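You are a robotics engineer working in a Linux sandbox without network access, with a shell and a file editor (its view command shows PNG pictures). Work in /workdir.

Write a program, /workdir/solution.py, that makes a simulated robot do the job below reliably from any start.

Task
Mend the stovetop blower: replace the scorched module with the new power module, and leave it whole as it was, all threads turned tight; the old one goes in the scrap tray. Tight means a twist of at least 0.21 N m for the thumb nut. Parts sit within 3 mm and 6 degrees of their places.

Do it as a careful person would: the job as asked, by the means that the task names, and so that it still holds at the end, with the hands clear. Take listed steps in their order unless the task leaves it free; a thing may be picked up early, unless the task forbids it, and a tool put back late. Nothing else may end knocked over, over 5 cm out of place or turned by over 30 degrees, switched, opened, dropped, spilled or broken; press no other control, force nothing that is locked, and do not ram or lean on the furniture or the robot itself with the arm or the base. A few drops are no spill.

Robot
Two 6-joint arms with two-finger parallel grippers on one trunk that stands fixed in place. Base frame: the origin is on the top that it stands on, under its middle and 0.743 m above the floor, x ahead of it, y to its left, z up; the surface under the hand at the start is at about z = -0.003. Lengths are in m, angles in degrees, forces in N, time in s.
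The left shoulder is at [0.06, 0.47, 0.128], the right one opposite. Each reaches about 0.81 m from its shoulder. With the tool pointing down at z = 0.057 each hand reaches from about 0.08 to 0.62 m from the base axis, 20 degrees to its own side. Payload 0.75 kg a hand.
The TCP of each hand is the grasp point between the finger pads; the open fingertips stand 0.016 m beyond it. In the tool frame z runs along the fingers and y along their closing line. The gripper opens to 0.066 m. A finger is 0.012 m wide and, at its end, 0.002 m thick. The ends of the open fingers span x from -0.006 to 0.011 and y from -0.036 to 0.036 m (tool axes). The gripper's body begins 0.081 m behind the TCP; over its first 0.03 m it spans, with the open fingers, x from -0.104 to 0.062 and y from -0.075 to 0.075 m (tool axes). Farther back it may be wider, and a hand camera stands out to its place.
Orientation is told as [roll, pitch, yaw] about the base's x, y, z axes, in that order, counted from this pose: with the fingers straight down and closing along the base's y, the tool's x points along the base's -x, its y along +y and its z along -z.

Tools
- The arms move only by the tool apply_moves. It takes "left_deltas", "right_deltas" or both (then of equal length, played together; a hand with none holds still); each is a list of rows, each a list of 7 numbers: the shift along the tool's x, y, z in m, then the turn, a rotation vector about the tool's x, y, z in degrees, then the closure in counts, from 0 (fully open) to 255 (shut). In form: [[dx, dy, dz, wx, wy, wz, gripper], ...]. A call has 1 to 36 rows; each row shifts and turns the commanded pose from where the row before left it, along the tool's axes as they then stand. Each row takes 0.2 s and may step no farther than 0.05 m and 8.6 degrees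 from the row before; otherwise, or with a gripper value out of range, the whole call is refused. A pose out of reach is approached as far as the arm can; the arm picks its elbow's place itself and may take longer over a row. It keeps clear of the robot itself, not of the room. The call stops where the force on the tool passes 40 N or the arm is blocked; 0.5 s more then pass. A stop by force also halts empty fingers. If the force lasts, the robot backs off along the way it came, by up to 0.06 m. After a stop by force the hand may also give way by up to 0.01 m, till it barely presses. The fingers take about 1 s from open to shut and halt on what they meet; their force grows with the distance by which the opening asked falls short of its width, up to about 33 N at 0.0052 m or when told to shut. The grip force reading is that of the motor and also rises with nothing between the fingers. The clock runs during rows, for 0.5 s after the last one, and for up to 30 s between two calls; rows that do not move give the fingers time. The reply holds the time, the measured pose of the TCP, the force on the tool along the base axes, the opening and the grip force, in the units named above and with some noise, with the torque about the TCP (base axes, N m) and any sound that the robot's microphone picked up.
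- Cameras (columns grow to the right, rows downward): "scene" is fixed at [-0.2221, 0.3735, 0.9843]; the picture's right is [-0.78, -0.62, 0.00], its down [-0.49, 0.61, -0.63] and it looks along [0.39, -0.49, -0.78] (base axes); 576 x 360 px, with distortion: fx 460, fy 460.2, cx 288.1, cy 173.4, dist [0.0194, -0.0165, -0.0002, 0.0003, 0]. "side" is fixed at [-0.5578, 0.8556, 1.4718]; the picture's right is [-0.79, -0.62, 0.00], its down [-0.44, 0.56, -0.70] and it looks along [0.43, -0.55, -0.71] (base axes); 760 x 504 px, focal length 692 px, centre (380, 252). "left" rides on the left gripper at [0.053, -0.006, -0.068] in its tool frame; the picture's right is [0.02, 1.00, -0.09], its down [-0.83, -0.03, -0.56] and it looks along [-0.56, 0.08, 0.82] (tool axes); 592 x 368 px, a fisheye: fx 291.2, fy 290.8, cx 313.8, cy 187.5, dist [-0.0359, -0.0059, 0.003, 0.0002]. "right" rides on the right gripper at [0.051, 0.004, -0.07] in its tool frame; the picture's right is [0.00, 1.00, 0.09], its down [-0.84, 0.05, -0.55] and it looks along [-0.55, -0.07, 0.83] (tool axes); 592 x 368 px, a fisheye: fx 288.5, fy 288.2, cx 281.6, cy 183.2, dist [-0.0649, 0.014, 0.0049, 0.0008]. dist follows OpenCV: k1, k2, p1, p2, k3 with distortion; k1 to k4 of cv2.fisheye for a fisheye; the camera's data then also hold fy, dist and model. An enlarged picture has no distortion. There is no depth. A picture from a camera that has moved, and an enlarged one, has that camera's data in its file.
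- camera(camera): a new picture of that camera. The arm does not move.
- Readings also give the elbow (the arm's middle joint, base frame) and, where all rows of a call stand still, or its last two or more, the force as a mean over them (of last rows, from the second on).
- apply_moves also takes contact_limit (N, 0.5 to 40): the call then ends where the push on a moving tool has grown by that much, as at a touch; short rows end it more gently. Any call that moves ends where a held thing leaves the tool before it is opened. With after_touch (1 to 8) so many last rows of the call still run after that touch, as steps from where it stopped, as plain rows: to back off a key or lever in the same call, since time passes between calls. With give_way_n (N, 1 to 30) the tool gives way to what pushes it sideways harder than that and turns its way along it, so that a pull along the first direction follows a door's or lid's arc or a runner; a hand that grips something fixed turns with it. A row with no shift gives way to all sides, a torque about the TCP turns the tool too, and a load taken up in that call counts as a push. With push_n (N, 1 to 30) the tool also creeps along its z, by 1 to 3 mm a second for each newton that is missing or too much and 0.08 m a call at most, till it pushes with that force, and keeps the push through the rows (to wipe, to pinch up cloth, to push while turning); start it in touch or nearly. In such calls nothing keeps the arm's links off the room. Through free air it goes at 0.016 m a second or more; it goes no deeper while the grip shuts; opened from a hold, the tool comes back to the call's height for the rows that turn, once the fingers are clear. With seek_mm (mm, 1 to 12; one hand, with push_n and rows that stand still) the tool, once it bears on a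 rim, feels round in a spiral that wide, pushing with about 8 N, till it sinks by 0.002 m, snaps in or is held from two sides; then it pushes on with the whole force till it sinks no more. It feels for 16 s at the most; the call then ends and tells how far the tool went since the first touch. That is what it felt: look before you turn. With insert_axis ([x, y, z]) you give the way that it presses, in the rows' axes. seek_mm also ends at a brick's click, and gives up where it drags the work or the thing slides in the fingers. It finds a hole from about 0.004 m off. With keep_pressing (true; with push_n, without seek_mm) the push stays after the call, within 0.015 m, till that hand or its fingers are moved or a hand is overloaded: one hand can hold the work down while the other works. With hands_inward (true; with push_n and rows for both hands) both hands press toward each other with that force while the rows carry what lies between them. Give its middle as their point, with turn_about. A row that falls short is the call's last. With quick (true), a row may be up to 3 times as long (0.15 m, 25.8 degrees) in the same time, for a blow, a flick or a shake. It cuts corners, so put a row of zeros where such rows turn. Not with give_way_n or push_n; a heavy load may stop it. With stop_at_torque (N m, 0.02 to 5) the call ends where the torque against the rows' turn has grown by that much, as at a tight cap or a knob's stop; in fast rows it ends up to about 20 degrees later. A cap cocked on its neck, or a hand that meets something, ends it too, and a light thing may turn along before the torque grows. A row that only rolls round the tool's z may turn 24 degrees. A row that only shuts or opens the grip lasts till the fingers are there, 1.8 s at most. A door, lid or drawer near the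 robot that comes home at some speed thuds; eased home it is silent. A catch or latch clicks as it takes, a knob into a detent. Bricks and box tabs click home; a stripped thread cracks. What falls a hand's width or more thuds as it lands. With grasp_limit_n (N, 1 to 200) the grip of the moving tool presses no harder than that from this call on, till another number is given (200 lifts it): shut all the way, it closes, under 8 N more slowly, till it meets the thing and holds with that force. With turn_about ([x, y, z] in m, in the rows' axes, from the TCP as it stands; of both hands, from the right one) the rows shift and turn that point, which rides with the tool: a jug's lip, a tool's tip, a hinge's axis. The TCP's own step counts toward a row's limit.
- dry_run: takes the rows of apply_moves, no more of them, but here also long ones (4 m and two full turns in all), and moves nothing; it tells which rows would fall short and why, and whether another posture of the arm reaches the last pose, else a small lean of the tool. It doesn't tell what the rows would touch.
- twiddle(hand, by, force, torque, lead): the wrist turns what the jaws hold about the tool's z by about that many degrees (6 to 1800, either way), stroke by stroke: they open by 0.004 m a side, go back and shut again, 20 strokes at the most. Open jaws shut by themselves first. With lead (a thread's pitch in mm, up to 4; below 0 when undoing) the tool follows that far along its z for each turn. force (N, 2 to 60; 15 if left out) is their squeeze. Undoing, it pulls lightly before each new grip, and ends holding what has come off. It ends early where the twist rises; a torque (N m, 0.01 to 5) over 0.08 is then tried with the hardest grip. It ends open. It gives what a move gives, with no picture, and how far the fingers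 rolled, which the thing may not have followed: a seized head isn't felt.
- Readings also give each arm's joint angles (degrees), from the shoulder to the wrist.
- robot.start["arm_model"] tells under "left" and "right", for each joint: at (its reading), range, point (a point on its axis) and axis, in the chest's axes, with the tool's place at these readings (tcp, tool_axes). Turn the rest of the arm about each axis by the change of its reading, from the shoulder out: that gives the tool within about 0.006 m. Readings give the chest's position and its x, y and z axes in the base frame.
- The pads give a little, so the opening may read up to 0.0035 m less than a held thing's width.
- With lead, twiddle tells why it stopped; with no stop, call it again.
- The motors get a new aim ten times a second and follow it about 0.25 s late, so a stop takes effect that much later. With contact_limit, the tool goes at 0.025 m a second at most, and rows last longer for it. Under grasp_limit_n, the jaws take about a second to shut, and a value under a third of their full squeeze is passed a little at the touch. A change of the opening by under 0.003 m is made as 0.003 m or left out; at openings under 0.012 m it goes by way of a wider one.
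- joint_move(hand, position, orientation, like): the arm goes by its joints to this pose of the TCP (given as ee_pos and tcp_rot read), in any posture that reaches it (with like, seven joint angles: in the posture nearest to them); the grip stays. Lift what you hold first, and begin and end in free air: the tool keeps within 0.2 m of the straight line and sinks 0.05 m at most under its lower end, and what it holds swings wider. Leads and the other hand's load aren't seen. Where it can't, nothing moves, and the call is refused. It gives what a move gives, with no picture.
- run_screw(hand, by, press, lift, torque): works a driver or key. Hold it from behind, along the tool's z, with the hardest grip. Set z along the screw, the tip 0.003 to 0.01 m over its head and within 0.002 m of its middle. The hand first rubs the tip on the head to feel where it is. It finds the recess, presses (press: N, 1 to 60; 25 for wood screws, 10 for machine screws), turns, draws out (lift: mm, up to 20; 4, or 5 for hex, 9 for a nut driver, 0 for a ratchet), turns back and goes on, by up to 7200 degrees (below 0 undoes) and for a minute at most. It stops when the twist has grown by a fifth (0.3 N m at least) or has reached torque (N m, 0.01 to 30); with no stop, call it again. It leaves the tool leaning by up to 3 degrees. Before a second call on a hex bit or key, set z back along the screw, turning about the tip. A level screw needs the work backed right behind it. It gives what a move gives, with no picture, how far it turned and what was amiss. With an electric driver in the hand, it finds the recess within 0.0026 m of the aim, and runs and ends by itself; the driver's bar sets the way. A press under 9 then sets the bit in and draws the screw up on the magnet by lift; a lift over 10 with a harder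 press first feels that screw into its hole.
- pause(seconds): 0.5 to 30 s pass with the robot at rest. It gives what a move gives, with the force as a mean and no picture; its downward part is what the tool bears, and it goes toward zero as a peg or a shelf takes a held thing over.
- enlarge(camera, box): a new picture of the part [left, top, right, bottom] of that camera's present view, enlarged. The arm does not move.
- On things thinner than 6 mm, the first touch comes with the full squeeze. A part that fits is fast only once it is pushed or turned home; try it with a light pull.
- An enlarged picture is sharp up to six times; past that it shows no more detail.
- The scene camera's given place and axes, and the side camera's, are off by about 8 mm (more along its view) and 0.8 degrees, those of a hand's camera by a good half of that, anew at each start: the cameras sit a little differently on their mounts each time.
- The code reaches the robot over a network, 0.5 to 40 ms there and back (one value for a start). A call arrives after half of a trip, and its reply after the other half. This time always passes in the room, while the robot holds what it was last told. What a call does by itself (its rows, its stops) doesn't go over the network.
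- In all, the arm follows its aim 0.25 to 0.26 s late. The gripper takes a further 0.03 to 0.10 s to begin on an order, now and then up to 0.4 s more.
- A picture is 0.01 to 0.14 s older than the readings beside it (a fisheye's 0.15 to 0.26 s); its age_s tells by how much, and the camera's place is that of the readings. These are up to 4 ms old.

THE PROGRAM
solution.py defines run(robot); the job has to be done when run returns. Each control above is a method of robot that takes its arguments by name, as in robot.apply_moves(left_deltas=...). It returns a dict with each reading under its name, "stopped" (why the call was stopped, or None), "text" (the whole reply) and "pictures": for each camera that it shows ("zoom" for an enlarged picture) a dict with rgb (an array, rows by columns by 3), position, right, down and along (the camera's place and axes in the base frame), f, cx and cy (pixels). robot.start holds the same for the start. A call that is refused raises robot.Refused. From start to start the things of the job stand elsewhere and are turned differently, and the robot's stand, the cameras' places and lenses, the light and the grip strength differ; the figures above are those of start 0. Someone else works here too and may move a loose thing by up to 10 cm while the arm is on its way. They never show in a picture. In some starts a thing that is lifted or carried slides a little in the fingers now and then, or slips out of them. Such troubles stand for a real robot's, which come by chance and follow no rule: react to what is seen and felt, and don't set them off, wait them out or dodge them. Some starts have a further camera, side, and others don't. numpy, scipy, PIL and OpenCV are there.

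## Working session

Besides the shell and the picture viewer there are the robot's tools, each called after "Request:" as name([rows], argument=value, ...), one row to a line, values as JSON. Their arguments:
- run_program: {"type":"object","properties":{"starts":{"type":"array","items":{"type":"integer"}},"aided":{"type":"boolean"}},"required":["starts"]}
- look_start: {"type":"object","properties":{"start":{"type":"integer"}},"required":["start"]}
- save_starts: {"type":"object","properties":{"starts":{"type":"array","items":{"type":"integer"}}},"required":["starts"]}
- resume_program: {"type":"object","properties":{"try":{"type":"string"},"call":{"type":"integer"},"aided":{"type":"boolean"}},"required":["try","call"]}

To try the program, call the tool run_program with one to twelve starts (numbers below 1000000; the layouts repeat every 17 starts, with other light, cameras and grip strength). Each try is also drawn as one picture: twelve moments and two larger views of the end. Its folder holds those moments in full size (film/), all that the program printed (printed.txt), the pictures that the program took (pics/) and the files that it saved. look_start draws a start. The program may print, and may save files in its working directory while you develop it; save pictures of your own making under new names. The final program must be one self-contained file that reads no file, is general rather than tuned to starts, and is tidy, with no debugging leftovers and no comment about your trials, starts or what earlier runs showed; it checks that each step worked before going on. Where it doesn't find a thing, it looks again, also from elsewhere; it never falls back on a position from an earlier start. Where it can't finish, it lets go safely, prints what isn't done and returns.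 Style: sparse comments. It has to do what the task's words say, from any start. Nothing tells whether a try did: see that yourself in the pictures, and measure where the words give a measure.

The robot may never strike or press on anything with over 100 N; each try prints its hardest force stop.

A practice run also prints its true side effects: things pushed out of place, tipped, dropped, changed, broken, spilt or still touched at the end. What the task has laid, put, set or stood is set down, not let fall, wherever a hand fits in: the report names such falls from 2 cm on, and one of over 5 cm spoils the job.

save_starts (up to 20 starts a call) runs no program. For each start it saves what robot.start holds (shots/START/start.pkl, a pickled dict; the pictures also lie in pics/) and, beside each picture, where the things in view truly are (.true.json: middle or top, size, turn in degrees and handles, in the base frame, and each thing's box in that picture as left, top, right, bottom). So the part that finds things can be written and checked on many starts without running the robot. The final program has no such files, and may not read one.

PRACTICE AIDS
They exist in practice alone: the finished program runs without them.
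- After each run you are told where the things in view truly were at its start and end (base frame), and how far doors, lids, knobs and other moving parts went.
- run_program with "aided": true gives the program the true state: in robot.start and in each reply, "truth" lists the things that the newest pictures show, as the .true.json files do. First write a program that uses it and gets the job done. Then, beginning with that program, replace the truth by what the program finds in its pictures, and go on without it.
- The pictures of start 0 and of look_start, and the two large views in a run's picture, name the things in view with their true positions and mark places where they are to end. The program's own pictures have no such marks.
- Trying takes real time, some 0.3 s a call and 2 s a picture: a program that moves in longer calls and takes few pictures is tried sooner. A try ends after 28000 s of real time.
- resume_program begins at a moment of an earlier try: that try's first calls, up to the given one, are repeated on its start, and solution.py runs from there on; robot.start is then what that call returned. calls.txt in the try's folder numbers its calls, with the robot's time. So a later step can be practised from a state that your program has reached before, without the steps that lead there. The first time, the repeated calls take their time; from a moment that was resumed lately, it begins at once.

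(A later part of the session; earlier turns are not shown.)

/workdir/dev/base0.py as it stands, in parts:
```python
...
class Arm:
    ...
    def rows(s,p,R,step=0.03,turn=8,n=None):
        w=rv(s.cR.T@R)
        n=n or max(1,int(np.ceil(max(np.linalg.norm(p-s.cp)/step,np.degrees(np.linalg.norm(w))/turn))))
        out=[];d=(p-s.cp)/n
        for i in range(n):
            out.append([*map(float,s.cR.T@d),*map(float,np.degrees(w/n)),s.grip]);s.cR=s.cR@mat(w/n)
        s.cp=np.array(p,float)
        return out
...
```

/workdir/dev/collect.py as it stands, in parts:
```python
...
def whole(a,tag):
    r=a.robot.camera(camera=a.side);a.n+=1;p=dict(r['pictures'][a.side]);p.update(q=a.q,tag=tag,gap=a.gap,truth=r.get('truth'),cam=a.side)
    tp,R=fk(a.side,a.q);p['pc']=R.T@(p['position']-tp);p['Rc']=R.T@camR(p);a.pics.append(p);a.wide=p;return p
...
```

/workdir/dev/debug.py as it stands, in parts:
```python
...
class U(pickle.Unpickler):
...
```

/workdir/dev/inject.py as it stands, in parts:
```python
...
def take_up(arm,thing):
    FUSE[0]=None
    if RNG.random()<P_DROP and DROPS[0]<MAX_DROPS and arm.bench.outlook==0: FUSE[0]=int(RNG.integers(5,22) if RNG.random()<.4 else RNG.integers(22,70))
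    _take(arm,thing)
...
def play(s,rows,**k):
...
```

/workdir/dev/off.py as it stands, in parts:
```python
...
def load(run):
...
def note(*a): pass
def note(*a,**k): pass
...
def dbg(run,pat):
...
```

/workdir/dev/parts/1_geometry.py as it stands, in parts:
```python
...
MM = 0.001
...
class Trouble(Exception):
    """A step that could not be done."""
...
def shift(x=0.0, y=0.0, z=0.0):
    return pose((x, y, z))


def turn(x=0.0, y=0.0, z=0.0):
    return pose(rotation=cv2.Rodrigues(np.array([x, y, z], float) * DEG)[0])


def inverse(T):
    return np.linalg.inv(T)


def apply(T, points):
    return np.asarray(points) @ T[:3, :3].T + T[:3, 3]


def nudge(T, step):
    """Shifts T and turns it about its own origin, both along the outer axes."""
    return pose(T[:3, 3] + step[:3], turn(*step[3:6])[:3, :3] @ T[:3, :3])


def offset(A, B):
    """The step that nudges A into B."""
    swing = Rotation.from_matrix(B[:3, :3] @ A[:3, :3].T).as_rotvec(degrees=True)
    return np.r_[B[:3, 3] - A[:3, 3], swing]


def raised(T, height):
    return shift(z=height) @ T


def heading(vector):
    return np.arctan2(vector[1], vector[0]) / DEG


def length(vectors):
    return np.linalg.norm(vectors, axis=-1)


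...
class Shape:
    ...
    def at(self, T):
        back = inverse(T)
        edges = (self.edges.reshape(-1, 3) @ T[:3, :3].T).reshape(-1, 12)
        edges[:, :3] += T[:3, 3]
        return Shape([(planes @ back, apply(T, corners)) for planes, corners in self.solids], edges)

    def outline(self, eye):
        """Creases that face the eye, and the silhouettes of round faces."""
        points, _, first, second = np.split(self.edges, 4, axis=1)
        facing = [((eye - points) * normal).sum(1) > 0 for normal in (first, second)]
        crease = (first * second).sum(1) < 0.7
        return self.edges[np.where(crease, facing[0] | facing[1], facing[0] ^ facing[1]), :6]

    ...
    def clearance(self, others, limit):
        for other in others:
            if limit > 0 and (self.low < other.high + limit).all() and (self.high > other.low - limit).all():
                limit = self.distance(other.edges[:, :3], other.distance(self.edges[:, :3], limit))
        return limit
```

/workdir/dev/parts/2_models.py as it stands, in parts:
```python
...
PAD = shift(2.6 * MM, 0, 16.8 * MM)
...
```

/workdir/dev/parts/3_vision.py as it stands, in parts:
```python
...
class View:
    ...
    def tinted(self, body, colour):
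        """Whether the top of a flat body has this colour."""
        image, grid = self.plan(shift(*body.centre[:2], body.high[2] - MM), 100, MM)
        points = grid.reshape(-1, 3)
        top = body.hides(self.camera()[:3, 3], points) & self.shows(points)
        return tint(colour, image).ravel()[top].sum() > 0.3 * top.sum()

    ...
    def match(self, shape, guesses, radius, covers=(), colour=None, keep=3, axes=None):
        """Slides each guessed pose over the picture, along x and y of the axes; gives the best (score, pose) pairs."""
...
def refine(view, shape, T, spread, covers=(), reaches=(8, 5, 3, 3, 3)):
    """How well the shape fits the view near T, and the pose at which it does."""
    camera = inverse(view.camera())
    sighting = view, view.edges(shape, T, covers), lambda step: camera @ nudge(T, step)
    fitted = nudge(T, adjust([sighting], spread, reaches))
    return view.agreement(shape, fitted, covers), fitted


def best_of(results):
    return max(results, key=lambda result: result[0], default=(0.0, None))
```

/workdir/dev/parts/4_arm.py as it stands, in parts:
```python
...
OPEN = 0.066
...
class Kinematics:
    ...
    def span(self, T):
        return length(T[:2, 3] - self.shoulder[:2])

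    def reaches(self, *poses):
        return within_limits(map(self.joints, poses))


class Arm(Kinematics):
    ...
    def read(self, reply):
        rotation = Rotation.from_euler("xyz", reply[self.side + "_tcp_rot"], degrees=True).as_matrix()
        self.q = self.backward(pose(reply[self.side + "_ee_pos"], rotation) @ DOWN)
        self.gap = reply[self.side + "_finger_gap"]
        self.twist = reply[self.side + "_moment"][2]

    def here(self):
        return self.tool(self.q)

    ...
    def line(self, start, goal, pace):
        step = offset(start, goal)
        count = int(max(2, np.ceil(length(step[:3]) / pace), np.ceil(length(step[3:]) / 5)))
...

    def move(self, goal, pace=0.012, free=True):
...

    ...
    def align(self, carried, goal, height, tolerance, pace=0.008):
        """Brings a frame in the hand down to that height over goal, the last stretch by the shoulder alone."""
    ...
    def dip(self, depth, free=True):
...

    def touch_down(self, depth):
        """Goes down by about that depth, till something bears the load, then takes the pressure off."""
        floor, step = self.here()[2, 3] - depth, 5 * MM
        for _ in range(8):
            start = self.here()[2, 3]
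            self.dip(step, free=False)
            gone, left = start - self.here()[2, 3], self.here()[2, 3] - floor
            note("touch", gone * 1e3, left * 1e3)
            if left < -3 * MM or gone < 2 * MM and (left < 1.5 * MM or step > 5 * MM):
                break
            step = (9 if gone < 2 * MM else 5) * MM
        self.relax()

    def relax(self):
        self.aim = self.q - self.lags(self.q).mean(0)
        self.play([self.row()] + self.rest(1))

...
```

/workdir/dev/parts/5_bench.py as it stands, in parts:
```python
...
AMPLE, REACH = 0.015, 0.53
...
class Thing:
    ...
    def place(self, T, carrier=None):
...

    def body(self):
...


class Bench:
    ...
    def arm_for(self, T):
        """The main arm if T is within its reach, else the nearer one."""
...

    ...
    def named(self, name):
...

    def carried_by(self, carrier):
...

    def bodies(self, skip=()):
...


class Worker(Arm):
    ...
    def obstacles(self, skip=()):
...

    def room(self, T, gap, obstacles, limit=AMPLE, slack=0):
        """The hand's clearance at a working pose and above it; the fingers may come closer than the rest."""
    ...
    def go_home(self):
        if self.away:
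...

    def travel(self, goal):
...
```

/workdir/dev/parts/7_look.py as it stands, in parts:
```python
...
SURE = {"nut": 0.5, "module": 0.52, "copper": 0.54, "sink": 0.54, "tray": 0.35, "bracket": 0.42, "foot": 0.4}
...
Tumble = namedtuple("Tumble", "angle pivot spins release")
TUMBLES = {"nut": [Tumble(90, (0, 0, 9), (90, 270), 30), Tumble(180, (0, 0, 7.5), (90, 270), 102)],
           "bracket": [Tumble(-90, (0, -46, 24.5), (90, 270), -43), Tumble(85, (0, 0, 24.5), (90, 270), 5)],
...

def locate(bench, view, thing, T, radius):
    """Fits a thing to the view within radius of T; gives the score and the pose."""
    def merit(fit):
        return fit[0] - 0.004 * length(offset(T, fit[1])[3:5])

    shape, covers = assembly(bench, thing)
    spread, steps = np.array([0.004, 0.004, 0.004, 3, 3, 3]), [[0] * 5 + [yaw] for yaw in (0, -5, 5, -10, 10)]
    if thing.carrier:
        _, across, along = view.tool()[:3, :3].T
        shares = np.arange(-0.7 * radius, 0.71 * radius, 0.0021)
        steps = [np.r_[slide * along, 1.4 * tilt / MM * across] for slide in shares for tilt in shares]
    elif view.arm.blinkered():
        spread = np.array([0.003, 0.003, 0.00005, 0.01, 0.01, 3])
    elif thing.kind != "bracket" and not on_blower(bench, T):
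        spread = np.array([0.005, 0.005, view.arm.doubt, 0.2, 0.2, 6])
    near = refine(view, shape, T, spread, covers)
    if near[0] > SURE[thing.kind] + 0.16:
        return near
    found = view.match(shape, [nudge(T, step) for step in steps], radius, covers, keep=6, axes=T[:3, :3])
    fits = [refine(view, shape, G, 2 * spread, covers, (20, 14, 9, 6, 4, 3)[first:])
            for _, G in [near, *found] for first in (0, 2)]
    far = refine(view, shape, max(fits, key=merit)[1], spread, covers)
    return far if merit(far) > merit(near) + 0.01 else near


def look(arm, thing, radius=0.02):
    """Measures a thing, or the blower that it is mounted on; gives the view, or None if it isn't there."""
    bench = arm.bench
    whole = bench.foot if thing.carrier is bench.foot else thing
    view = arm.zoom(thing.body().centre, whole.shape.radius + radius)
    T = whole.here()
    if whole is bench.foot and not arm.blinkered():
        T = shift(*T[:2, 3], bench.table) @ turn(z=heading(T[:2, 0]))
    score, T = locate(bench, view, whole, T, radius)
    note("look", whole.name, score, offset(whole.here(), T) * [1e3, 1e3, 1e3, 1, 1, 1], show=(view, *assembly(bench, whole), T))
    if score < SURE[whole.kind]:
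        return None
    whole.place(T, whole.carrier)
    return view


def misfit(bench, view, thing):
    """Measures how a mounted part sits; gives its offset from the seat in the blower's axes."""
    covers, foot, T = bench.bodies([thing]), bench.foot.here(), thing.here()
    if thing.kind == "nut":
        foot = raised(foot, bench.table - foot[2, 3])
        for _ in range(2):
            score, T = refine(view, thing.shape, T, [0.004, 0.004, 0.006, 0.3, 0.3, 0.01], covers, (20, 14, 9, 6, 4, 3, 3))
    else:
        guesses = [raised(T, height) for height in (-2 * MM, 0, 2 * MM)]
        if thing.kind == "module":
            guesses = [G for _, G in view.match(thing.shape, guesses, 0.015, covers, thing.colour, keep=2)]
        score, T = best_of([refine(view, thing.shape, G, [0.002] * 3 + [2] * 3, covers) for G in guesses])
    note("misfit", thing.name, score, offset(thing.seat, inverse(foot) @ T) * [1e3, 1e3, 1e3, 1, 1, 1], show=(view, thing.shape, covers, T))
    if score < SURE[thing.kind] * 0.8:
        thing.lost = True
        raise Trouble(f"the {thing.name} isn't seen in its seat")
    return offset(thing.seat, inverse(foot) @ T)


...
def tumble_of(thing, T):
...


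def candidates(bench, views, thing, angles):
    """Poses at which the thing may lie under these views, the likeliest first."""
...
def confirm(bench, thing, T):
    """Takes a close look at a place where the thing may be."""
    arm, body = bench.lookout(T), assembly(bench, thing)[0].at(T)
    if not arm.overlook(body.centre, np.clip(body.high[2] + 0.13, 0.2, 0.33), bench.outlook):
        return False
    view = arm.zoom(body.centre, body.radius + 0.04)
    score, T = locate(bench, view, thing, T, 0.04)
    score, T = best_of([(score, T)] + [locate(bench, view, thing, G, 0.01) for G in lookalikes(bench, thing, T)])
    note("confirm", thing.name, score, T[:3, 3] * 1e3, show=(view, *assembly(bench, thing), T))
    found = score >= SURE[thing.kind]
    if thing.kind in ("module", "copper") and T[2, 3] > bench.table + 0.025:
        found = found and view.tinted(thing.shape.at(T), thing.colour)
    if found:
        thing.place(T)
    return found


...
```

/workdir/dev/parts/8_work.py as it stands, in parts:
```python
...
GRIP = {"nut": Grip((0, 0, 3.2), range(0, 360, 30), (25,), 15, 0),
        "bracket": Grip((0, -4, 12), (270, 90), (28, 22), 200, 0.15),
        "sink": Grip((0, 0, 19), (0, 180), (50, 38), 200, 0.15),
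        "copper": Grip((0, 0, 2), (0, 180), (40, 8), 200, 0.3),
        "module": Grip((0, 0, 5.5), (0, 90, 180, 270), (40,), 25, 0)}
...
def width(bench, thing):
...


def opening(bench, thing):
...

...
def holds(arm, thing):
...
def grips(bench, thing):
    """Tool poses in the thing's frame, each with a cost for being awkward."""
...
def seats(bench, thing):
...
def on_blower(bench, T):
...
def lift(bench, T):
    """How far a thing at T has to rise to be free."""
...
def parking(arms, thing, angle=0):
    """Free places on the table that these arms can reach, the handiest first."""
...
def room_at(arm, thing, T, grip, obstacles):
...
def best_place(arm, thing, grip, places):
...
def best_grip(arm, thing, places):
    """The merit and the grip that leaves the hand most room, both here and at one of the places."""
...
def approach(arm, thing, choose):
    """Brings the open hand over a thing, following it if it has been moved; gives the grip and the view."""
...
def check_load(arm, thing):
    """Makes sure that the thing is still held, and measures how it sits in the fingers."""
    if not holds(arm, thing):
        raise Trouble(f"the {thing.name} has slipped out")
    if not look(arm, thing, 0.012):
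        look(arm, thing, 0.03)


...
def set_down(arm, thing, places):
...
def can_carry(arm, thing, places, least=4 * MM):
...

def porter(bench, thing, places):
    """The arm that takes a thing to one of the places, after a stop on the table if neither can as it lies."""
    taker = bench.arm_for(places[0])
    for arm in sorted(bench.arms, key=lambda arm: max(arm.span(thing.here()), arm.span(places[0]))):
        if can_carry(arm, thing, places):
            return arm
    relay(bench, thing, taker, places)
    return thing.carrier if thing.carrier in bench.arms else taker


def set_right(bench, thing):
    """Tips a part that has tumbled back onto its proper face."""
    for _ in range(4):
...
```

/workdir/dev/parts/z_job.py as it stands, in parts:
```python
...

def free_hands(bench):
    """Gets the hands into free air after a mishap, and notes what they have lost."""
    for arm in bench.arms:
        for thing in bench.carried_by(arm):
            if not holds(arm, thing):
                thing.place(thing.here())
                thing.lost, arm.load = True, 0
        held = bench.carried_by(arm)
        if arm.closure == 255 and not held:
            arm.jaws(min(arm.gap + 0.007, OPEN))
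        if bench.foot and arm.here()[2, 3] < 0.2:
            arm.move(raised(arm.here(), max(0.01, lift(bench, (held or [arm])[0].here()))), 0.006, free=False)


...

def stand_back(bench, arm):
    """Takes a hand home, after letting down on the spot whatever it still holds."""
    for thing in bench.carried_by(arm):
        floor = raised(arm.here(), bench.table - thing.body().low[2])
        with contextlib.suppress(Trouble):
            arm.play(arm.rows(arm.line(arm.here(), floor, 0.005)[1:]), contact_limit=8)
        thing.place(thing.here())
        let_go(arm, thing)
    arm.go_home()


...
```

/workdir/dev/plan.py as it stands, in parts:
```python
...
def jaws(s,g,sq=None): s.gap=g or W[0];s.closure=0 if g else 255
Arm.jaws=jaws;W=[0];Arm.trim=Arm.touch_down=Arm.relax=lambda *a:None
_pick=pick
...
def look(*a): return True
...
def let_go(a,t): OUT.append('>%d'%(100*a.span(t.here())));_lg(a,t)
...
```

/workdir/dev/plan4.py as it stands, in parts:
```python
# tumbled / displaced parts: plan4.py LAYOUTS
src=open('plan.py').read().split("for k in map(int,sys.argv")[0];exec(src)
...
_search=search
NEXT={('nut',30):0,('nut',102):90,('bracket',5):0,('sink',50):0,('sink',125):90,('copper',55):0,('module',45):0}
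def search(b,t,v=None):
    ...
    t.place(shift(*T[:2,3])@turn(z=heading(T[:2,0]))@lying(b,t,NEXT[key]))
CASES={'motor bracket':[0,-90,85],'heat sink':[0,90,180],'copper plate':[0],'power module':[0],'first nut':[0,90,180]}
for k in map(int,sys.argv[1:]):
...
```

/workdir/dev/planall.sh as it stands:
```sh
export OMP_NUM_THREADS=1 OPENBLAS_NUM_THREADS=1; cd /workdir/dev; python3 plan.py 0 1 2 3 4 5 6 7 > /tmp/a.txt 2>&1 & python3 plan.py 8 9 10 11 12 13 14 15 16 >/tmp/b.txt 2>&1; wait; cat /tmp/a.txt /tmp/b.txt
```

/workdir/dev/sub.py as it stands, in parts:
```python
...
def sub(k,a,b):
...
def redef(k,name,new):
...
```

View /workdir/pics/m.png

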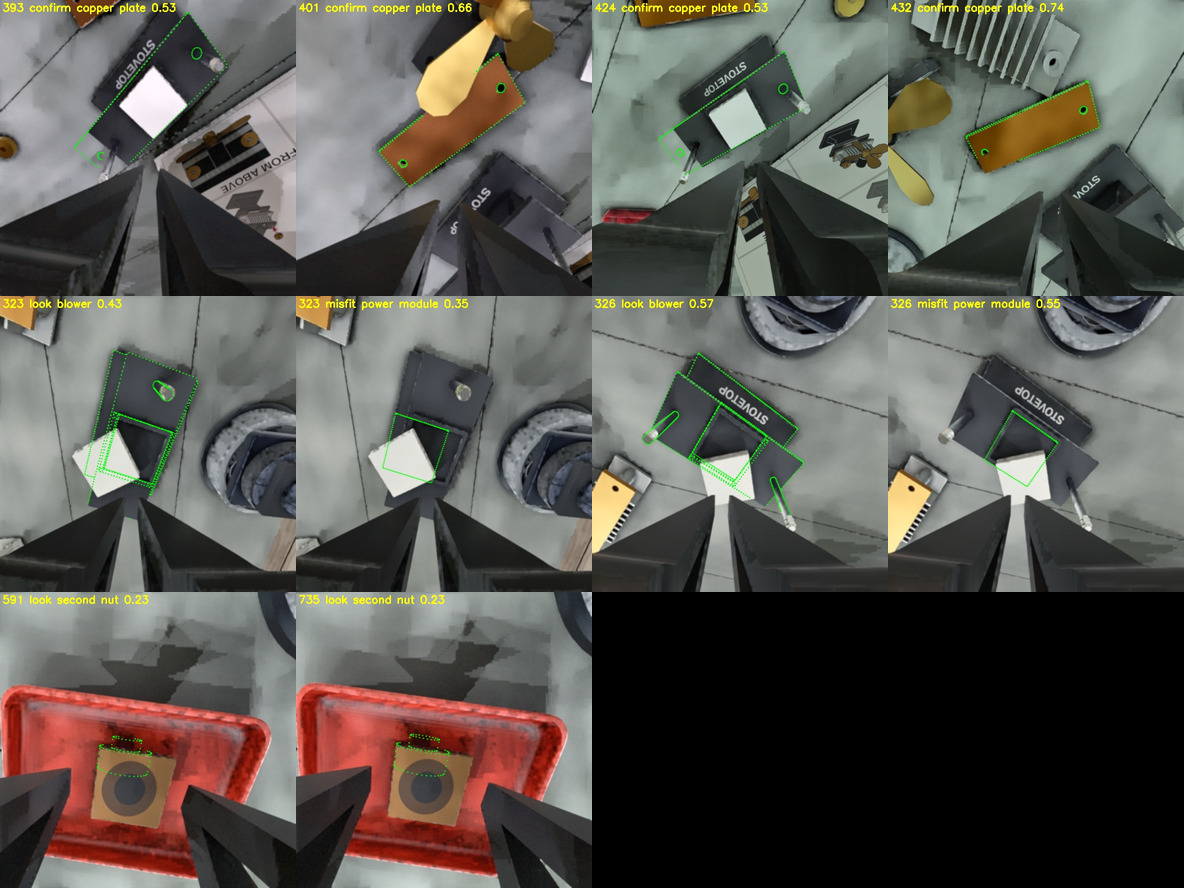

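```bash
cd /workdir/dev && cat > /tmp/t2.py <<'E'
exec(open('off.py').read())
for run,pat in (('033_start6','0401_confirm'),('033_start7','0432_confirm')):
  for name,J,x in dbg(run,pat):
    b=J.bench;t=b.named('copper plate');t.place(x[2]);print(name,t.here()[:3,3].round(3))
    for arm in b.arms:
      for dx in (0,-20,20,-35,35):
        o=[]
        for c,g in grips(b,t):
            g=shift(dx*MM)@g;T=t.here()@g
            if not arm.reaches(T): continue
            r=room_at(arm,t,t.here(),g,arm.obstacles([t]))
            who=[k.name[:3] for k in b.things if k is not t and arm.room(T,opening(b,t),[k.body()])<.002]+['fix']*int(arm.room(T,opening(b,t),b.fixtures)<.002)
            o.append('%d%s'%(max(-1,r*1e3),'/'.join(who)))
        print(' ',arm.side,dx,*o)
E
python3 - < /tmp/t2.py | cut -c1-220; cd ..; ./lg 033_start16 593 760 | grep -v 'grip.*-1000\|truth False\|touch' | awk '!($2=="confirm" && $5<.45)' | cut -c1-120 | head -50; ./lg 033_start0 602 760 | grep  'truth True\|closed\|AGAIN' | cut -c1-140 | head
```

```text
6:0401_confirm [ 0.198  0.066 -0.006]
  left 0 -1mot -1mot -1blo/mot -1mot -1mot -1mot -1blo/mot -1mot -1mot 0blo/mot 0blo/mot -1mot -1mot -1blo/mot -1blo/hea/mot 0mot 0mot -1blo/mot -1blo/sco/hea/mot/pow/scr/fir/sec/fix -1blo/sco/hea/mot/pow/scr/fir/sec/fix
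  left -20 1mot 4 -1mot 5 5 0mot -1mot 5 5 -1mot -1blo/mot 6 6 -1blo/mot -1blo/hea/mot 7 7 -1blo/mot -1blo/sco/hea/mot/pow/scr/fir/sec/fix -1blo/sco/hea/mot/pow/scr/fir/sec/fix -1 -1blo/mot
  left 20 -1mot -1mot -1mot -1mot -1mot -1mot 0mot -1mot/pow 0mot/pow 0mot 0mot -1blo/mot/pow -1blo/mot/pow 0mot -1hea/mot -1blo/mot/pow -1blo/mot/pow -1hea/mot -1blo/sco/hea/mot/pow/scr/fir/sec/fix 0blo/sco/hea/mot/pow/
  left -35 7 7 3 6 6 3 0mot 7 7 2 0blo/mot 9 9 1blo/mot -1blo/hea/mot -1 10 -1blo/mot -1blo/sco/hea/mot/pow/scr/fir/sec/fix -1blo/sco/hea/mot/pow/scr/fir/sec/fix -1 -1blo/mot
  left 35 -1mot -1mot -1mot 0mot 0mot -1mot -1mot -1mot/pow -1mot/pow 0mot -1mot -1blo/mot/pow 0blo/mot/pow -1mot -1hea/mot -1blo/mot/pow -1blo/mot/pow -1hea/mot -1blo/sco/hea/mot/pow/scr/fir/sec/fix -1blo/sco/hea/mot/po
  right 0 -1mot -1blo/mot -1mot -1mot -1mot
  right -20 1mot -1mot 5 5 6
  right 20 -1mot -1mot 0mot/pow -1blo/mot/pow
  right -35 7 3 6 -1mot 7 9
  right 35 -1mot 0mot -1mot/pow 0blo/mot/pow
7:0432_confirm [ 0.099  0.228 -0.007]
  left 0 -1hea -1hea -1hea -1mot -1hea/mot -1hea -1hea -1mot 0mot -1hea -1hea/pow -1mot -1mot -1hea/pow -1blo/hea/fix -1mot -1mot -1blo/hea -1blo/sco/hea/mot/pow/scr/fir/sec/fix 0blo/sco/hea/mot/pow/scr/fir/sec/fix -1mot
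  left -20 -1mot 0mot 0mot -1mot 0mot 0mot 0mot 0mot -1mot 0mot -1blo/hea/mot/pow -1mot -1mot 0hea/mot/pow -1blo/hea/mot/pow -1mot -1mot -1blo/hea/mot/pow -1blo/sco/hea/mot/pow/scr/fir/sec/fix 0blo/sco/hea/mot/pow/scr/fi
  left 20 -1hea 0hea -1hea -1hea/mot -1hea -1hea 3hea -1hea/mot -1hea/mot -1hea 0blo/hea -1hea/mot -1hea/mot 1blo/hea -1blo/hea 0hea/mot 0hea/mot -1blo/hea 0blo/sco/hea/mot/pow/scr/fir/sec/fix 0blo/sco/hea/mot/pow/scr/fi
  left -35 -1mot -1mot -1mot -1mot 0mot -1mot -1mot -1mot -1mot -1mot -1blo/mot -1mot -1mot -1mot 0blo/hea/mot/pow -1mot -1mot -1blo/hea/mot/pow -1blo/sco/hea/mot/pow/scr/fir/sec/fix 0blo/sco/hea/mot/pow/scr/fir/sec/fix 
  left 35 -1hea -1hea 2hea -1hea/mot -1hea -1hea 0blo/hea -1hea/mot -1hea 0blo/hea -1blo/hea -1hea/mot -1hea/mot 0blo/hea -1blo -1hea/mot -1hea/mot -1blo 0blo/sco/hea/mot/pow/scr/fir/sec/fix -1blo/sco/hea/mot/pow/scr/fir
  right 0 0blo/sco/hea/mot/pow/scr/fir/sec/fix -1mot/fix
  right -20 -1mot/fix -1mot/fix 0blo/sco/hea/mot/pow/scr/fir/sec/fix -1mot/fix
  right 20
  right -35 -1mot/fix -1mot/fix 0blo/sco/hea/mot/pow/scr/fir/sec/fix -1mot/fix
  right 35
593 INJECT first nut [169.9 63.9 156.3] .00
593 AGAIN injected
605 confirm first nut .62 [143.3 163.9 7.3]
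605 grip first nut 14.40
606 grip first nut 14.40
608 look first nut .74 [-.2 .6 1.3 0 0 -1.2]
617 closed first nut -1.34 [.1 1.6 .7 -.2 0 -1.0]
619 look first nut .67 [.4 -.1 -.1 0 -.4 .1]
621 look first nut .69 [.2 -.1 .5 .4 0 -.1]
635 confirm first nut .69 [239.4 121.6 7.4]
636 AGAIN the hand can't get at the first nut
637 grip first nut 14.40
638 grip first nut 14.40
640 look first nut .07 [.4 -2.7 -.3 0 0 .1]
648 confirm first nut .65 [219.8 212.8 9.1]
648 grip first nut 15.00
650 look first nut .65 [-.5 .3 -.4 0 0 .7]
654 closed first nut .26 [.2 -.6 -.4 -.2 -.2 0]
656 look first nut .65 [-.3 .1 .1 -.3 .1 .1]
658 look first nut .67 [-.2 -.1 0 .1 0 .1]
672 confirm first nut .60 [239.9 120.6 8.4]
672 truth True thumb nut [238.0 124.0 6.0] [24.0 24.0 14.0] mine [239.9 120.6 1.4] [0 0 -10.0]
673 grip first nut 11.46
675 look first nut .65 [.5 .5 -.1 0 0 0]
679 closed first nut .26 [.3 -2.0 -1.5 -.3 -.1 -.3]
681 look first nut .68 [.2 -.7 .4 .7 -.1 0]
684 look first nut .62 [.1 .1 0 .2 .5 .3]
702 confirm first nut .67 [76.2 119.7 6.8]
702 truth True thumb nut [80.0 119.0 10.0] [24.0 24.0 14.0] mine [83.6 114.9 6.8] [0 10.0 0]
702 grip first nut 13.80
703 grip first nut 13.80
705 look first nut .57 [.4 .7 -1.4 0 0 -.1]
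711 closed first nut -1.54 [1.7 2.8 -.5 .6 .3 0]
713 look first nut .74 [1.9 2.8 .8 0 .1 -.3]
716 look first nut .80 [.3 .4 .2 .1 0 0]
738 confirm first nut .70 [298.4 80.7 6.0]
738 truth True thumb nut [296.0 77.0 10.0] [24.0 24.0 14.0] mine [298.4 73.7 6.0] [0 10.0 0]
739 grip first nut 13.80
741 look first nut .59 [.3 0 .4 0 0 -.1]
749 closed first nut -1.34 [.3 1.2 .1 -.4 .7 -.2]
751 look first nut .76 [.2 0 -.9 -.1 .1 -.5]
754 look first nut .79 [-.3 -.1 0 .1 .2 .1]
602 AGAIN injected
622 truth True thumb nut [92.0 235.0 9.0] [27.0 27.0 15.0] mine [90.3 230.5 7.4] [0 10.0 0]
632 closed first nut -1.43 [-.6 .8 -.8 -.1 -.3 -.1]
650 truth True thumb nut [4.0 127.0 4.0] [27.0 27.0 15.0] mine [-.5 121.2 2.7] [0 0 10.0]
657 closed first nut .27 [-.3 -.1 -.7 -.3 0 .1]
```

```bash
cd /workdir/dev && ls parts && cp -r parts parts_033 && cat > /tmp/e3.py <<'E'
from sub import *
redef(4,'touch_down','''
    def touch_down(self, depth):
        """Goes down by about that depth, till something bears the load, then takes the pressure off."""
        floor, step = self.here()[2, 3] - depth, 5
        grain = MM * min(1, self.span(self.here()) / 0.4)
        for _ in range(10):
            start = self.here()[2, 3]
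            self.dip(step * grain, free=False)
            gone, left = start - self.here()[2, 3], self.here()[2, 3] - floor
            note("touch", gone * 1e3, left * 1e3)
            if left < -3 * MM or gone < 2 * grain and (left < 1.5 * MM or step > 5):
                break
            step = 9 if gone < 2 * grain else 5
        self.relax()
''')
sub(7,'TUMBLES = {"nut": [Tumble(90, (0, 0, 9), (90, 270), 30), Tumble(180, (0, 0, 7.5), (90, 270), 102)],',
      'TUMBLES = {"nut": [Tumble(41, (0, 0, 8), (90, 270), 0), Tumble(90, (0, 0, 9), (90, 270), 25),\n                   Tumble(180, (0, 0, 7.5), (90, 270), 102)],')
sub(7,'''    spread, steps = np.array([0.004, 0.004, 0.004, 3, 3, 3]), [[0] * 5 + [yaw] for yaw in (0, -5, 5, -10, 10)]
''','''    yaws = range(-42, 48, 6) if thing.kind == "module" else range(-10, 11, 5)
    spread, steps = np.array([0.004, 0.004, 0.004, 3, 3, 3]), [[0] * 5 + [yaw] for yaw in yaws]
    colour = thing.colour if thing.kind == "module" and not thing.carrier and on_blower(bench, T) else None
''')
sub(7,'''    near = refine(view, shape, T, spread, covers)
    if near[0] > SURE[thing.kind] + 0.16:
        return near
    found = view.match(shape, [nudge(T, step) for step in steps], radius, covers, keep=6, axes=T[:3, :3])
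''','''    guesses = [nudge(T, step) for step in steps]
    if thing.kind == "module" and not thing.carrier and on_blower(bench, T):
        return fit_module(view, thing, T, covers)
    near = refine(view, shape, T, spread, covers)
    if near[0] > SURE[thing.kind] + 0.16:
        return near
    found = view.match(shape, [nudge(T, step) for step in steps], radius, covers, keep=6, axes=T[:3, :3])
''')
sub(7,'''    guesses = [nudge(T, step) for step in steps]
    if thing.kind == "module" and not thing.carrier and on_blower(bench, T):
        return fit_module(view, thing, T, covers)
''','''    elif thing.kind == "module":
        return fit_module(view, thing, T, covers)
''')
sub(7,'''    yaws = range(-42, 48, 6) if thing.kind == "module" else range(-10, 11, 5)
    spread, steps = np.array([0.004, 0.004, 0.004, 3, 3, 3]), [[0] * 5 + [yaw] for yaw in yaws]
    colour = thing.colour if thing.kind == "module" and not thing.carrier and on_blower(bench, T) else None
''','''    spread, steps = np.array([0.004, 0.004, 0.004, 3, 3, 3]), [[0] * 5 + [yaw] for yaw in (0, -5, 5, -10, 10)]
''')
sub(7,'''def locate(bench''','''def fit_module(view, thing, T, covers):
    """Fits a module on top of the blower, by its colour first, as the empty pocket has the same outline."""
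    guesses = [raised(T, z * MM) @ turn(z=yaw) for z in (0, -2, 2) for yaw in range(-42, 48, 6)]
    found = view.match(thing.shape, guesses, 0.04, covers, thing.colour, keep=2)
    return best_of([(0, T)] + [refine(view, thing.shape, G, [0.002] * 3 + [2] * 3, covers) for _, G in found])


def locate(bench''')
sub(7,'''    else:
        guesses = [raised(T, height) for height in (-2 * MM, 0, 2 * MM)]
        if thing.kind == "module":
            guesses = [G for _, G in view.match(thing.shape, guesses, 0.015, covers, thing.colour, keep=2)]
        score, T = best_of([refine(view, thing.shape, G, [0.002] * 3 + [2] * 3, covers) for G in guesses])
''','''    elif thing.kind == "module":
        score, T = fit_module(view, thing, T, covers)
    else:
        score, T = best_of([refine(view, thing.shape, raised(T, z * MM), [0.002] * 3 + [2] * 3, covers) for z in (-2, 0, 2)])
''')
sub(7,'def look(arm, thing, radius=0.02):','def look(arm, thing, radius=0.02, strictness=1):')
sub(7,'    if score < SURE[whole.kind]:','    if score < strictness * SURE[whole.kind]:')
sub(7,'''        found = found and view.tinted(thing.shape.at(T), thing.colour)
''','''        found = found and view.tinted(thing.shape.at(T), thing.colour)
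    if thing.kind == "nut" and not on_blower(bench, T):
        found = found and abs(thing.shape.at(T).low[2] - bench.table) < 7 * MM
''')
redef(8,'pick','''
def close_on(arm, thing, tips):
    """Shuts the fingertips there, or higher up if they go too deep or catch what lies below."""
    for higher in (0, 1.5, 3, 4.5):
        arm.align(PAD, raised(tips, higher * MM), 0, MM)
        if (arm.here() @ PAD - tips)[2, 3] > -2 * MM:
            arm.jaws(0, GRIP[thing.kind].squeeze)
            note("closed", thing.name, (arm.gap - width(arm.bench, thing)) * 1e3, offset(tips, arm.here() @ PAD) * [1e3, 1e3, 1e3, 1, 1, 1])
            if arm.gap < width(arm.bench, thing) + 4.5 * MM:
                return
            arm.jaws(opening(arm.bench, thing))


def pick(arm, thing, places):
    grip, _ = approach(arm, thing, lambda: best_grip(arm, thing, places)[1])
    origin = thing.here()
    close_on(arm, thing, origin @ grip @ PAD)
    grip = inverse(origin) @ arm.here()
    take_up(arm, thing)
    if (thing.local @ grip @ PAD - PAD)[2, 3] > 4.5 * MM and not on_blower(arm.bench, origin):
        set_down(arm, thing, [origin])
        raise Trouble(f"the {thing.name} has slid in the fingers")
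''')
sub(8,'''    if not look(arm, thing, 0.012):
        look(arm, thing, 0.03)
''','''    if not look(arm, thing, 0.012) and not look(arm, thing, 0.03, 0.8):
        raise Trouble(f"the {thing.name} has shifted in the fingers")
''')
redef(8,'relay','''
def relay(bench, thing, taker, places, least):
    """Moves a thing to where the taker can carry it on to one of the places; tells whether a hand could do so."""
    def handy(T):
        return any(room_at(taker, thing, T, grip, obstacles) > 8 * MM for grip in onward)

    obstacles, tumble = taker.obstacles([thing]), tumble_of(thing, thing.here())
    fitting = (grip for _, grip in grips(bench, thing) if best_place(taker, thing, grip, places)[0] > 6 * MM)
    onward = list(itertools.islice(fitting, 2))
    for giver in (taker.partner, taker):
        stops = list(itertools.islice(filter(handy, parking([giver, taker], thing, tumble.angle if tumble else 0)), 150))
        if can_carry(giver, thing, stops, least):
            set_down(giver, thing, stops)
            return True
    return False


def make_room(bench, thing):
    """Moves the nearest loose part aside if no hand can get at a thing."""
    spot = thing.here()
    if any(can_carry(arm, thing, [spot]) for arm in bench.arms):
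        return
    loose = [other for other in bench.carried_by(None) if other.kind in ("bracket", "sink", "nut") and other is not thing
             and other.body().clearance(bench.bodies([other, thing]), AMPLE) > 3 * MM]
    gaps = {other: other.body().clearance([thing.body()], 0.1) - other.shape.radius for other in loose}
    for other, arm in itertools.product(sorted(loose, key=gaps.get), (bench.main, bench.main.partner)):
        stops = [T for T in parking([arm], other) if length((T - spot)[:2, 3]) > 0.15 and gaps[other] < 0.02]
        if can_carry(arm, other, stops):
            return set_down(arm, other, stops)
''')
redef(8,'porter','''
def porter(bench, thing, places):
    """The arm that takes a thing to one of the places; if neither can, the thing or a neighbour is moved first."""
    taker = bench.arm_for(places[0])
    for least in (4 * MM, 4 * MM, 4 * MM, -10 * MM, -1):
        for arm in sorted(bench.arms, key=lambda arm: max(arm.span(thing.here()), arm.span(places[0]))):
            if can_carry(arm, thing, places, least):
                return arm
        if not relay(bench, thing, taker, places, least):
            make_room(bench, thing)
    return thing.carrier if thing.carrier in bench.arms else taker
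''')
redef('z','free_hands','''
def let_down(arm, thing):
    """Puts a held thing down by feel, on a free place if the arm gets there."""
    room, T = best_place(arm, thing, inverse(thing.local), parking([arm], thing))
    with contextlib.suppress(NoWay):
        if room > 0:
            arm.travel(raised(T, 0.06) @ inverse(thing.local))
    floor = raised(arm.here(), arm.bench.table - thing.body().low[2])
    with contextlib.suppress(Trouble):
        arm.play(arm.rows(arm.line(arm.here(), floor, 0.004)[1:]), contact_limit=10)
    thing.place(thing.here())
    thing.lost = True
    let_go(arm, thing)


def free_hands(bench):
    """Gets the hands into free air after a mishap, and notes what they have lost."""
    for arm in bench.arms:
        for thing in bench.carried_by(arm):
            if not holds(arm, thing):
                thing.place(thing.here())
                thing.lost, arm.load = True, 0
        held = bench.carried_by(arm)
        if arm.closure == 255 and not held:
            arm.jaws(min(arm.gap + 0.007, OPEN))
        if bench.foot and arm.here()[2, 3] < 0.2:
            arm.move(raised(arm.here(), max(0.01, lift(bench, (held or [arm])[0].here()))), 0.006, free=False)
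        for thing in held:
            if not look(arm, thing, 0.03):
                let_down(arm, thing)
''')
redef('z','stand_back','''
def stand_back(bench, arm):
    for thing in bench.carried_by(arm):
        let_down(arm, thing)
    arm.go_home()
''')
E
python3 - < /tmp/e3.py && cat > /tmp/t3.py <<'E'
exec(open('off.py').read())
for name,J,x in dbg('033_*','*_misfit'):
    v,nm,T=x;b=J.bench
    if 'module' not in nm: continue
    t=b.named(nm);t0=time.time();s,G=fit_module(v,t,t.here(),b.bodies([t]));F=inverse(b.foot.here())
    print(name,nm[:3],round(s,2),(offset(t.seat,F@G)*[1e3,1e3,1e3,1,1,1]).round(1),'was',(offset(t.seat,F@T)*[1e3,1e3,1e3,1,1,1]).round(1),round(time.time()-t0,1))
for name,J,x in dbg('033_start5','0530_confirm'):
    v,nm,T=x;b=J.bench;t=b.named(nm)
    for G in candidates(b,[v],t,[41,90,180])[:3]:
        s,G=locate(b,v,t,G,.04);print(round(s,2),G[:3,3].round(3),tumble_of(t,G))
E
python3 - < /tmp/t3.py
```

```text
1_geometry.py
2_models.py
3_vision.py
4_arm.py
5_bench.py
6_survey.py
7_look.py
8_work.py
9_nuts.py
z_job.py
0:0377_misfit pow 0.87 [-0.2  0.  -0.2 -0.3  0.2 -0.1] was [-0.2  0.  -0.2 -0.3  0.2 -0.1] 0.5
1:0369_misfit pow 0.92 [ 0.  -0.   0.5  0.2 -0.6  0.1] was [ 0.  -0.   0.5  0.2 -0.6  0.1] 0.4
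13:0378_misfit pow 0.93 [0.2 0.1 1.4 0.1 0.  0.2] was [0.2 0.1 1.4 0.1 0.  0.2] 0.4
14:0379_misfit pow 0.87 [-0.2 -0.2 -0.1 -0.3  0.5  0. ] was [-0.2 -0.2 -0.1 -0.3  0.5  0. ] 0.5
16:0376_misfit pow 0.84 [ 0.4  0.1 -0.5  0.  -0.5  0.2] was [ 0.4  0.1 -0.5  0.  -0.5  0.2] 0.5
3:0368_misfit sco 0.68 [-2.8 -0.6  3.3  1.8  2.1  1.3] was [-2.9  0.5  4.   3.9  1.5  0.7] 0.4
3:0440_misfit pow 0.81 [-0.1  0.1  0.9  0.3 -1.4 -0.4] was [-0.1  0.1  0.9  0.3 -1.4 -0.4] 0.5
5:0392_misfit pow 0.79 [-0.6 -0.4  1.1 -0.1 -1.2 -0.3] was [-0.6 -0.4  1.2 -0.1 -1.2 -0.3] 0.4
6:0372_misfit pow 0.88 [-0.2 -0.1  0.5 -0.3  1.9 -0.3] was [-0.2 -0.1  0.5 -0.3  1.9 -0.3] 0.5
7:0404_misfit pow 0.84 [ 0.2 -0.  -0.3  0.4 -1.1 -0.1] was [ 0.2 -0.  -0.3  0.4 -1.1 -0.1] 0.4
9:0323_misfit pow 0.72 [-14.2  19.2   4.7  -5.6   3.5 -44. ] was [ 0.9 13.3  6.6 -1.5  9.6  0.8] 0.3
9:0326_misfit pow 0.89 [-14.3  19.2   5.2   0.3   0.9 -45.2] was [ 4.2 -1.7 12.   6.4  2.2  0.2] 0.3
0.66 [ 0.136  0.163 -0.001] Tumble(angle=41, pivot=(0, 0, 8), spins=(90, 270), release=0)
0.67 [ 0.136  0.163 -0.001] Tumble(angle=41, pivot=(0, 0, 8), spins=(90, 270), release=0)
0.12 [0.147 0.15  0.011] Tumble(angle=180, pivot=(0, 0, 7.5), spins=(90, 270), release=102)
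```

```bash
cd /workdir/dev && mkdir -p hard && cp ../runs/033_start6/dbg/0401_confirm.pkl hard/6.pkl && cp ../runs/033_start7/dbg/0432_confirm.pkl hard/7.pkl && cat > plan3.py <<'E'
# hard/*.pkl = confirm dumps of fallen parts
exec(open('plan4.py').read().split("CASES=")[0])
for f in sorted(glob.glob('hard/*.pkl')):
    job,(v,nm,T)=U(open(f,'rb')).load();b=job.bench;t=b.named(nm);t.place(T);t.lost=False;OUT=[];t0=time.time()
    try:
        for st in job.steps[:3]: st[1](b,st[2])
        r='ok'
    except Trouble as e: r='FAIL '+str(e)+' '+str([f.name for f in traceback.extract_tb(e.__traceback__)][2:])
    print(f,nm,int(time.time()-t0),' '.join(OUT).replace('/0','').replace(' >','>'),r,flush=True)
E
python3 plan3.py; bash planall.sh | cut -d' ' -f1,2,7-16; grep -c FAIL /tmp/a.txt /tmp/b.txt; grep LIMIT /tmp/a.txt /tmp/b.txt
```

```text
hard/6.pkl copper plate 12 Lmot:15@34>31 Lmot:15@31>31 Lmot:15@31>31 Lmot:15@31>31 Lcop:-11@42>49 Lhea:15@30>49 Lmot:15@31>49 ok
hard/7.pkl copper plate 9 Lmot:15@31>45 Lhea:6/16@18>57 Lcop:10@24>31 Lhea:8/16@57>31 Lmot:15@45>31 ok
0 11 Lmot:15@40>26 Lhea:15@40>29 Lcop:10@40>29 Lsco:9@40>51 Rsco:13@51>23 Lpow:9@52>40 Lcop:12@29>40 Lhea:15@29>40 Lmot:15@26>40 Lsec:10@36>42
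1 11 Rmot:15@41>31 Rhea:15@41>33 Rcop:10@41>33 Rsco:8/8@41>23 Rpow:8/8@60>41 Rcop:12@33>41 Rhea:15@33>41 Rmot:15@31>41 Rsec:11@21>37 s80(11.4)>37
2 8 Rmot:15@42>29 Rhea:15@42>33 Rcop:10@42>33 Rsco:8/8@42>19 Lpow:8/8@40>52 Rcop:12@33>42 Rhea:15@33>42 Rmot:15@29>42 Rsec:11@50>37 s80(12.3)>37
3 10 Lmot:15@39>26 Lhea:15@39>28 Lcop:10@39>28 Lsco:8/8@39>50 Rsco:12@47>29 Lpow:8/8@45>39 Lcop:12@28>39 Lhea:15@28>39 Lmot:15@26>39 Lsec:11@29>43
4 10 Rmot:15@42>36 Rhea:15@42>25 Rcop:10@42>25 Rsco:8@42>26 Rpow:8@29>42 Rcop:12@25>42 Rhea:15@25>42 Rmot:15@36>42 Rsec:11@26>37 s80(11.7)>37
5 10 Lmot:15@30>31 Lhea:15@30>24 Lcop:10@30>24 Lsco:9@30>50 Rpow:15@31>49 Lpow:9@56>30 Lcop:12@24>30 Lhea:15@24>30 Lmot:15@31>30 Lsec:10@39>33
6 10 Lmot:15@49>33 Lhea:15@49>31 Lcop:9@49>31 Lsco:10@49>48 Rsco:13@48>21 Lpow:8@39>49 Lcop:12@31>49 Lhea:15@31>49 Lmot:15@33>49 Rsec:9@40>50
7 9 Lmot:15@31>31 Lhea:15@31>19 Lcop:9@31>19 Lsco:7/8@31>60 Lpow:10@49>31 Lcop:12@19>31 Lhea:15@19>31 Lmot:15@31>31 Lsec:10@22>35 s40(8.5)>35
8 10 Rmot:15@47>22 Rhea:15@47>34 Rcop:9@47>34 Rsco:10@47>38 Rpow:10@32>47 Rcop:12@34>47 Rhea:15@34>47 Rmot:15@22>47 Rsec:10@52>43 s80(10.6)>43
9 10 Rmot:15@46>23 Rhea:15@46>41 Rcop:10@46>41 Rsco:8@46>26 Rpow:7@35>46 Rcop:12@41>46 Rhea:15@41>46 Rmot:15@23>46 Rsec:11@32>41 s80(11.0)>41
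10 15 Lmot:15@37>25 Lhea:15@37>30 Lcop:9@37>30 Lsco:10@37>51 Rsco:13@43>39 Rpow:15@20>43 Lpow:10@51>37 Lcop:12@30>37 Lhea:15@30>37 Lmot:15@25>37
11 9 Rmot:15@34>39 Rhea:15@34>33 Rcop:9@34>33 Rsco:10@34>16 Rpow:10@48>34 Rcop:12@33>34 Rhea:15@33>34 Rmot:15@39>34 Rsec:9@19>29 s80(10.4)>29
12 9 Rmot:15@34>36 Rhea:15@34>21 Rcop:9@34>21 Rsco:10@34>22 Rpow:10@40>34 Rcop:12@21>34 Rhea:15@21>34 Rmot:15@36>34 Rsec:9@24>31 s80(10.1)>31
13 11 Lmot:15@38>31 Lhea:15@38>22 Lcop:10@38>22 Lsco:8@38>53 Rsco:13@41>27 Lpow:8@52>38 Lcop:12@22>38 Lhea:15@22>38 Lmot:15@31>38 Lsec:10@47>42
14 11 Lmot:15@29>20 Lhea:15@29>40 Lcop:9@29>40 Lsco:10@29>53 Rsco:13@41>24 Lpow:10@50>29 Lcop:12@40>29 Lhea:15@40>29 Lmot:15@20>29 Lsec:9@19>33
15 9 Rmot:15@47>32 Rhea:15@47>37 Rcop:9@47>37 Rsco:10@47>26 Lpow:10@34>49 Rcop:12@37>47 Rhea:15@37>47 Rmot:15@33>47 Rsec:9@44>43 s80(10.2)>43
16 13 Rmot:15@49>39 Rhea:15@49>37 Rcop:9@49>37 Rsco:10@49>24 Lpow:10@31>46 Rcop:12@37>49 Rhea:15@37>49 Rmot:15@39>49 Rsec:9@30>45 s80(10.0)>45
/tmp/a.txt:0
/tmp/b.txt:0
```

```bash
cd /workdir/dev && cat > /tmp/e4.py <<'E'
from sub import *
redef(8,'make_room','''
def make_room(bench, thing):
    """Moves the nearest loose part aside if no hand can get at a thing."""
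    def distance(other, T=None):
        centre = apply(other.here() if T is None else T, other.shape.centre)
        return length((centre - spot)[:2]) - other.shape.radius

    spot = thing.body().centre
    if any(can_carry(arm, thing, [thing.here()]) for arm in bench.arms):
        return
    near = [other for other in bench.carried_by(None) if other.kind in ("bracket", "sink", "nut") and other is not thing
            and distance(other) < 0.09 and other.body().clearance(bench.bodies([other, thing]), AMPLE) > 3 * MM]
    for other, arm in itertools.product(sorted(near, key=distance), (bench.main, bench.main.partner)):
        stops = [T for T in parking([arm], other) if distance(other, T) > 0.11]
        if can_carry(arm, other, stops):
            return set_down(arm, other, stops)
''')
E
python3 - < /tmp/e4.py; python3 plan3.py; sed -i "s/NEXT={('nut',30):0,/NEXT={('nut',25):0,/; s/'first nut':\[0,90,180\]/'first nut':[0,41,90,180]/" plan4.py; export OMP_NUM_THREADS=1 OPENBLAS_NUM_THREADS=1; (timeout 560 python3 plan4.py 0 1 2 3 4 5 6 7 > /tmp/a.txt 2>&1 &  timeout 560 python3 plan4.py 8 9 10 11 12 13 14 15 16 > /tmp/b.txt 2>&1; wait); cat /tmp/a.txt /tmp/b.txt | awk '{k=$2" "$3; n[k]++; if($NF=="ok")o[k]++} END{for(k in n)print k,o[k]"/"n[k]}' | sort | tr '\n' ';'; cat /tmp/a.txt /tmp/b.txt | grep -v 'ok$' | cut -c1-200 | head -30
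```

```text
hard/6.pkl copper plate 11 Lmot:15@34>26 Lcop:-11@42>49 Lhea:15@30>49 Lmot:15@27>49 ok
hard/7.pkl copper plate 9 Lmot:15@31>45 Lhea:6/16@18>57 Lcop:10@24>31 Lhea:8/16@57>31 Lmot:15@45>31 ok
Still running in the background as job /tmp/bash_jobs.1000/9130aa5ebe0e (pid 4578).
```

```bash
sleep 20; cat /tmp/bash_jobs.1000/9130aa5ebe0e/stdout; cd /workdir/dev; cat > /tmp/t4.py <<'E'
exec(open('plan4.py').read().split("CASES=")[0])
job,(v,nm,T)=U(open('hard/6.pkl','rb')).load();b=job.bench;t=b.named(nm);t.place(T);t.lost=False;OUT=[]
make_room(b,t)
for k in b.things: print(k.name,k.here()[:3,3].round(3),round(heading(k.here()[:2,0])))
arm=b.main
for c,g in grips(b,t):
    T=t.here()@g
    if not arm.reaches(T): continue
    print(round(c*1e3),round(1e3*room_at(arm,t,t.here(),g,arm.obstacles([t]))),round(1e3*best_place(arm,t,g,seats(b,t))[0]),[k.name[:3] for k in b.things if k is not t and arm.room(T,opening(b,t),[k.body()])<.0045],end='; ')
E
python3 - < /tmp/t4.py
```

```text
hard/6.pkl copper plate 11 Lmot:15@34>26 Lcop:-11@42>49 Lhea:15@30>49 Lmot:15@27>49 ok
hard/7.pkl copper plate 9 Lmot:15@31>45 Lhea:6/16@18>57 Lcop:10@24>31 Lhea:8/16@57>31 Lmot:15@45>31 ok
[ 80. /1;bracket -90 15/15;bracket 0 13/15;bracket 85 15/15;copper 0 15/15;module 0 15/15;nut 0 15/15;nut 180 11/13;nut 41 15/15;nut 90 12/15;sink 0 15/15;sink 180 13/15;sink 90 14/15;5 sink 180 [26. 31.] 1  FAIL the hand can't get at the heat sink ['set_right', 'set_down', 'pick', 'pick', 'approach']
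6 nut 90 [21.  4.] 35  FAIL the hand can't get at the first nut ['set_right', 'set_down', 'pick', 'pick', 'approach']
6 nut 180 [ 2. 12.] 100 Lfir:5/164@35>36 FAIL the hand can't get at the first nut ['set_right', 'set_down', 'pick', 'pick', 'approach']
8 nut 90 [ 7. -9.] 31  FAIL the hand can't get at the first nut ['set_right', 'set_down', 'pick', 'pick', 'approach']
   LIMIT [ 80.  47.  21.   8. 115.  65.]
8 nut 180 [ -0. -22.] 17 Rfir:12/155@25>37 Rfir:13/115@37>29 Rfir:13/74@29>37 Rfir:7/8@37>52 s60(7.8) FAIL there is no clear way for the arm ['run_down', '__init__', 'approach', 'travel', 'route']
11 bracket 0 [ 29. -18.] 11  FAIL the hand can't get at the motor bracket ['mount', 'pick', 'pick', 'approach']
14 sink 90 [11.  8.] 0 Lhea:8/90@39 FAIL there is no clear way for the arm ['set_right', 'set_down', 'bring', 'travel', 'route']
14 sink 180 [13. 10.] 11  FAIL the hand can't get at the heat sink ['set_right', 'set_down', 'pick', 'pick', 'approach']
14 bracket 0 [16. 28.] 12 Lfir:14@30>35 FAIL the hand can't get at the motor bracket ['mount', 'pick', 'pick', 'approach']
14 nut 90 [16. 25.] 49  FAIL the hand can't get at the first nut ['set_right', 'set_down', 'pick', 'pick', 'approach']
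blower [ 0.287  0.025 -0.004] -87
scorched module [ 0.146 -0.282  0.002] -169
copper plate [ 0.198  0.066 -0.006] 78
heat sink [ 0.239  0.221 -0.004] -60
motor bracket [0.06  0.2   0.009] -90
power module [0.287 0.025 0.072] -87
scrap tray [ 0.148 -0.28  -0.002] 101
first nut [-0.013  0.146  0.009] -170
second nut [ 0.221 -0.16  -0.003] -1
0 3 -1000 ['blo']; 2 -1000 12 ['blo']; 2 3 -1000 ['pow']; 5 3 -1000 ['pow']; 8 3 -1000 ['blo', 'pow']; 
```

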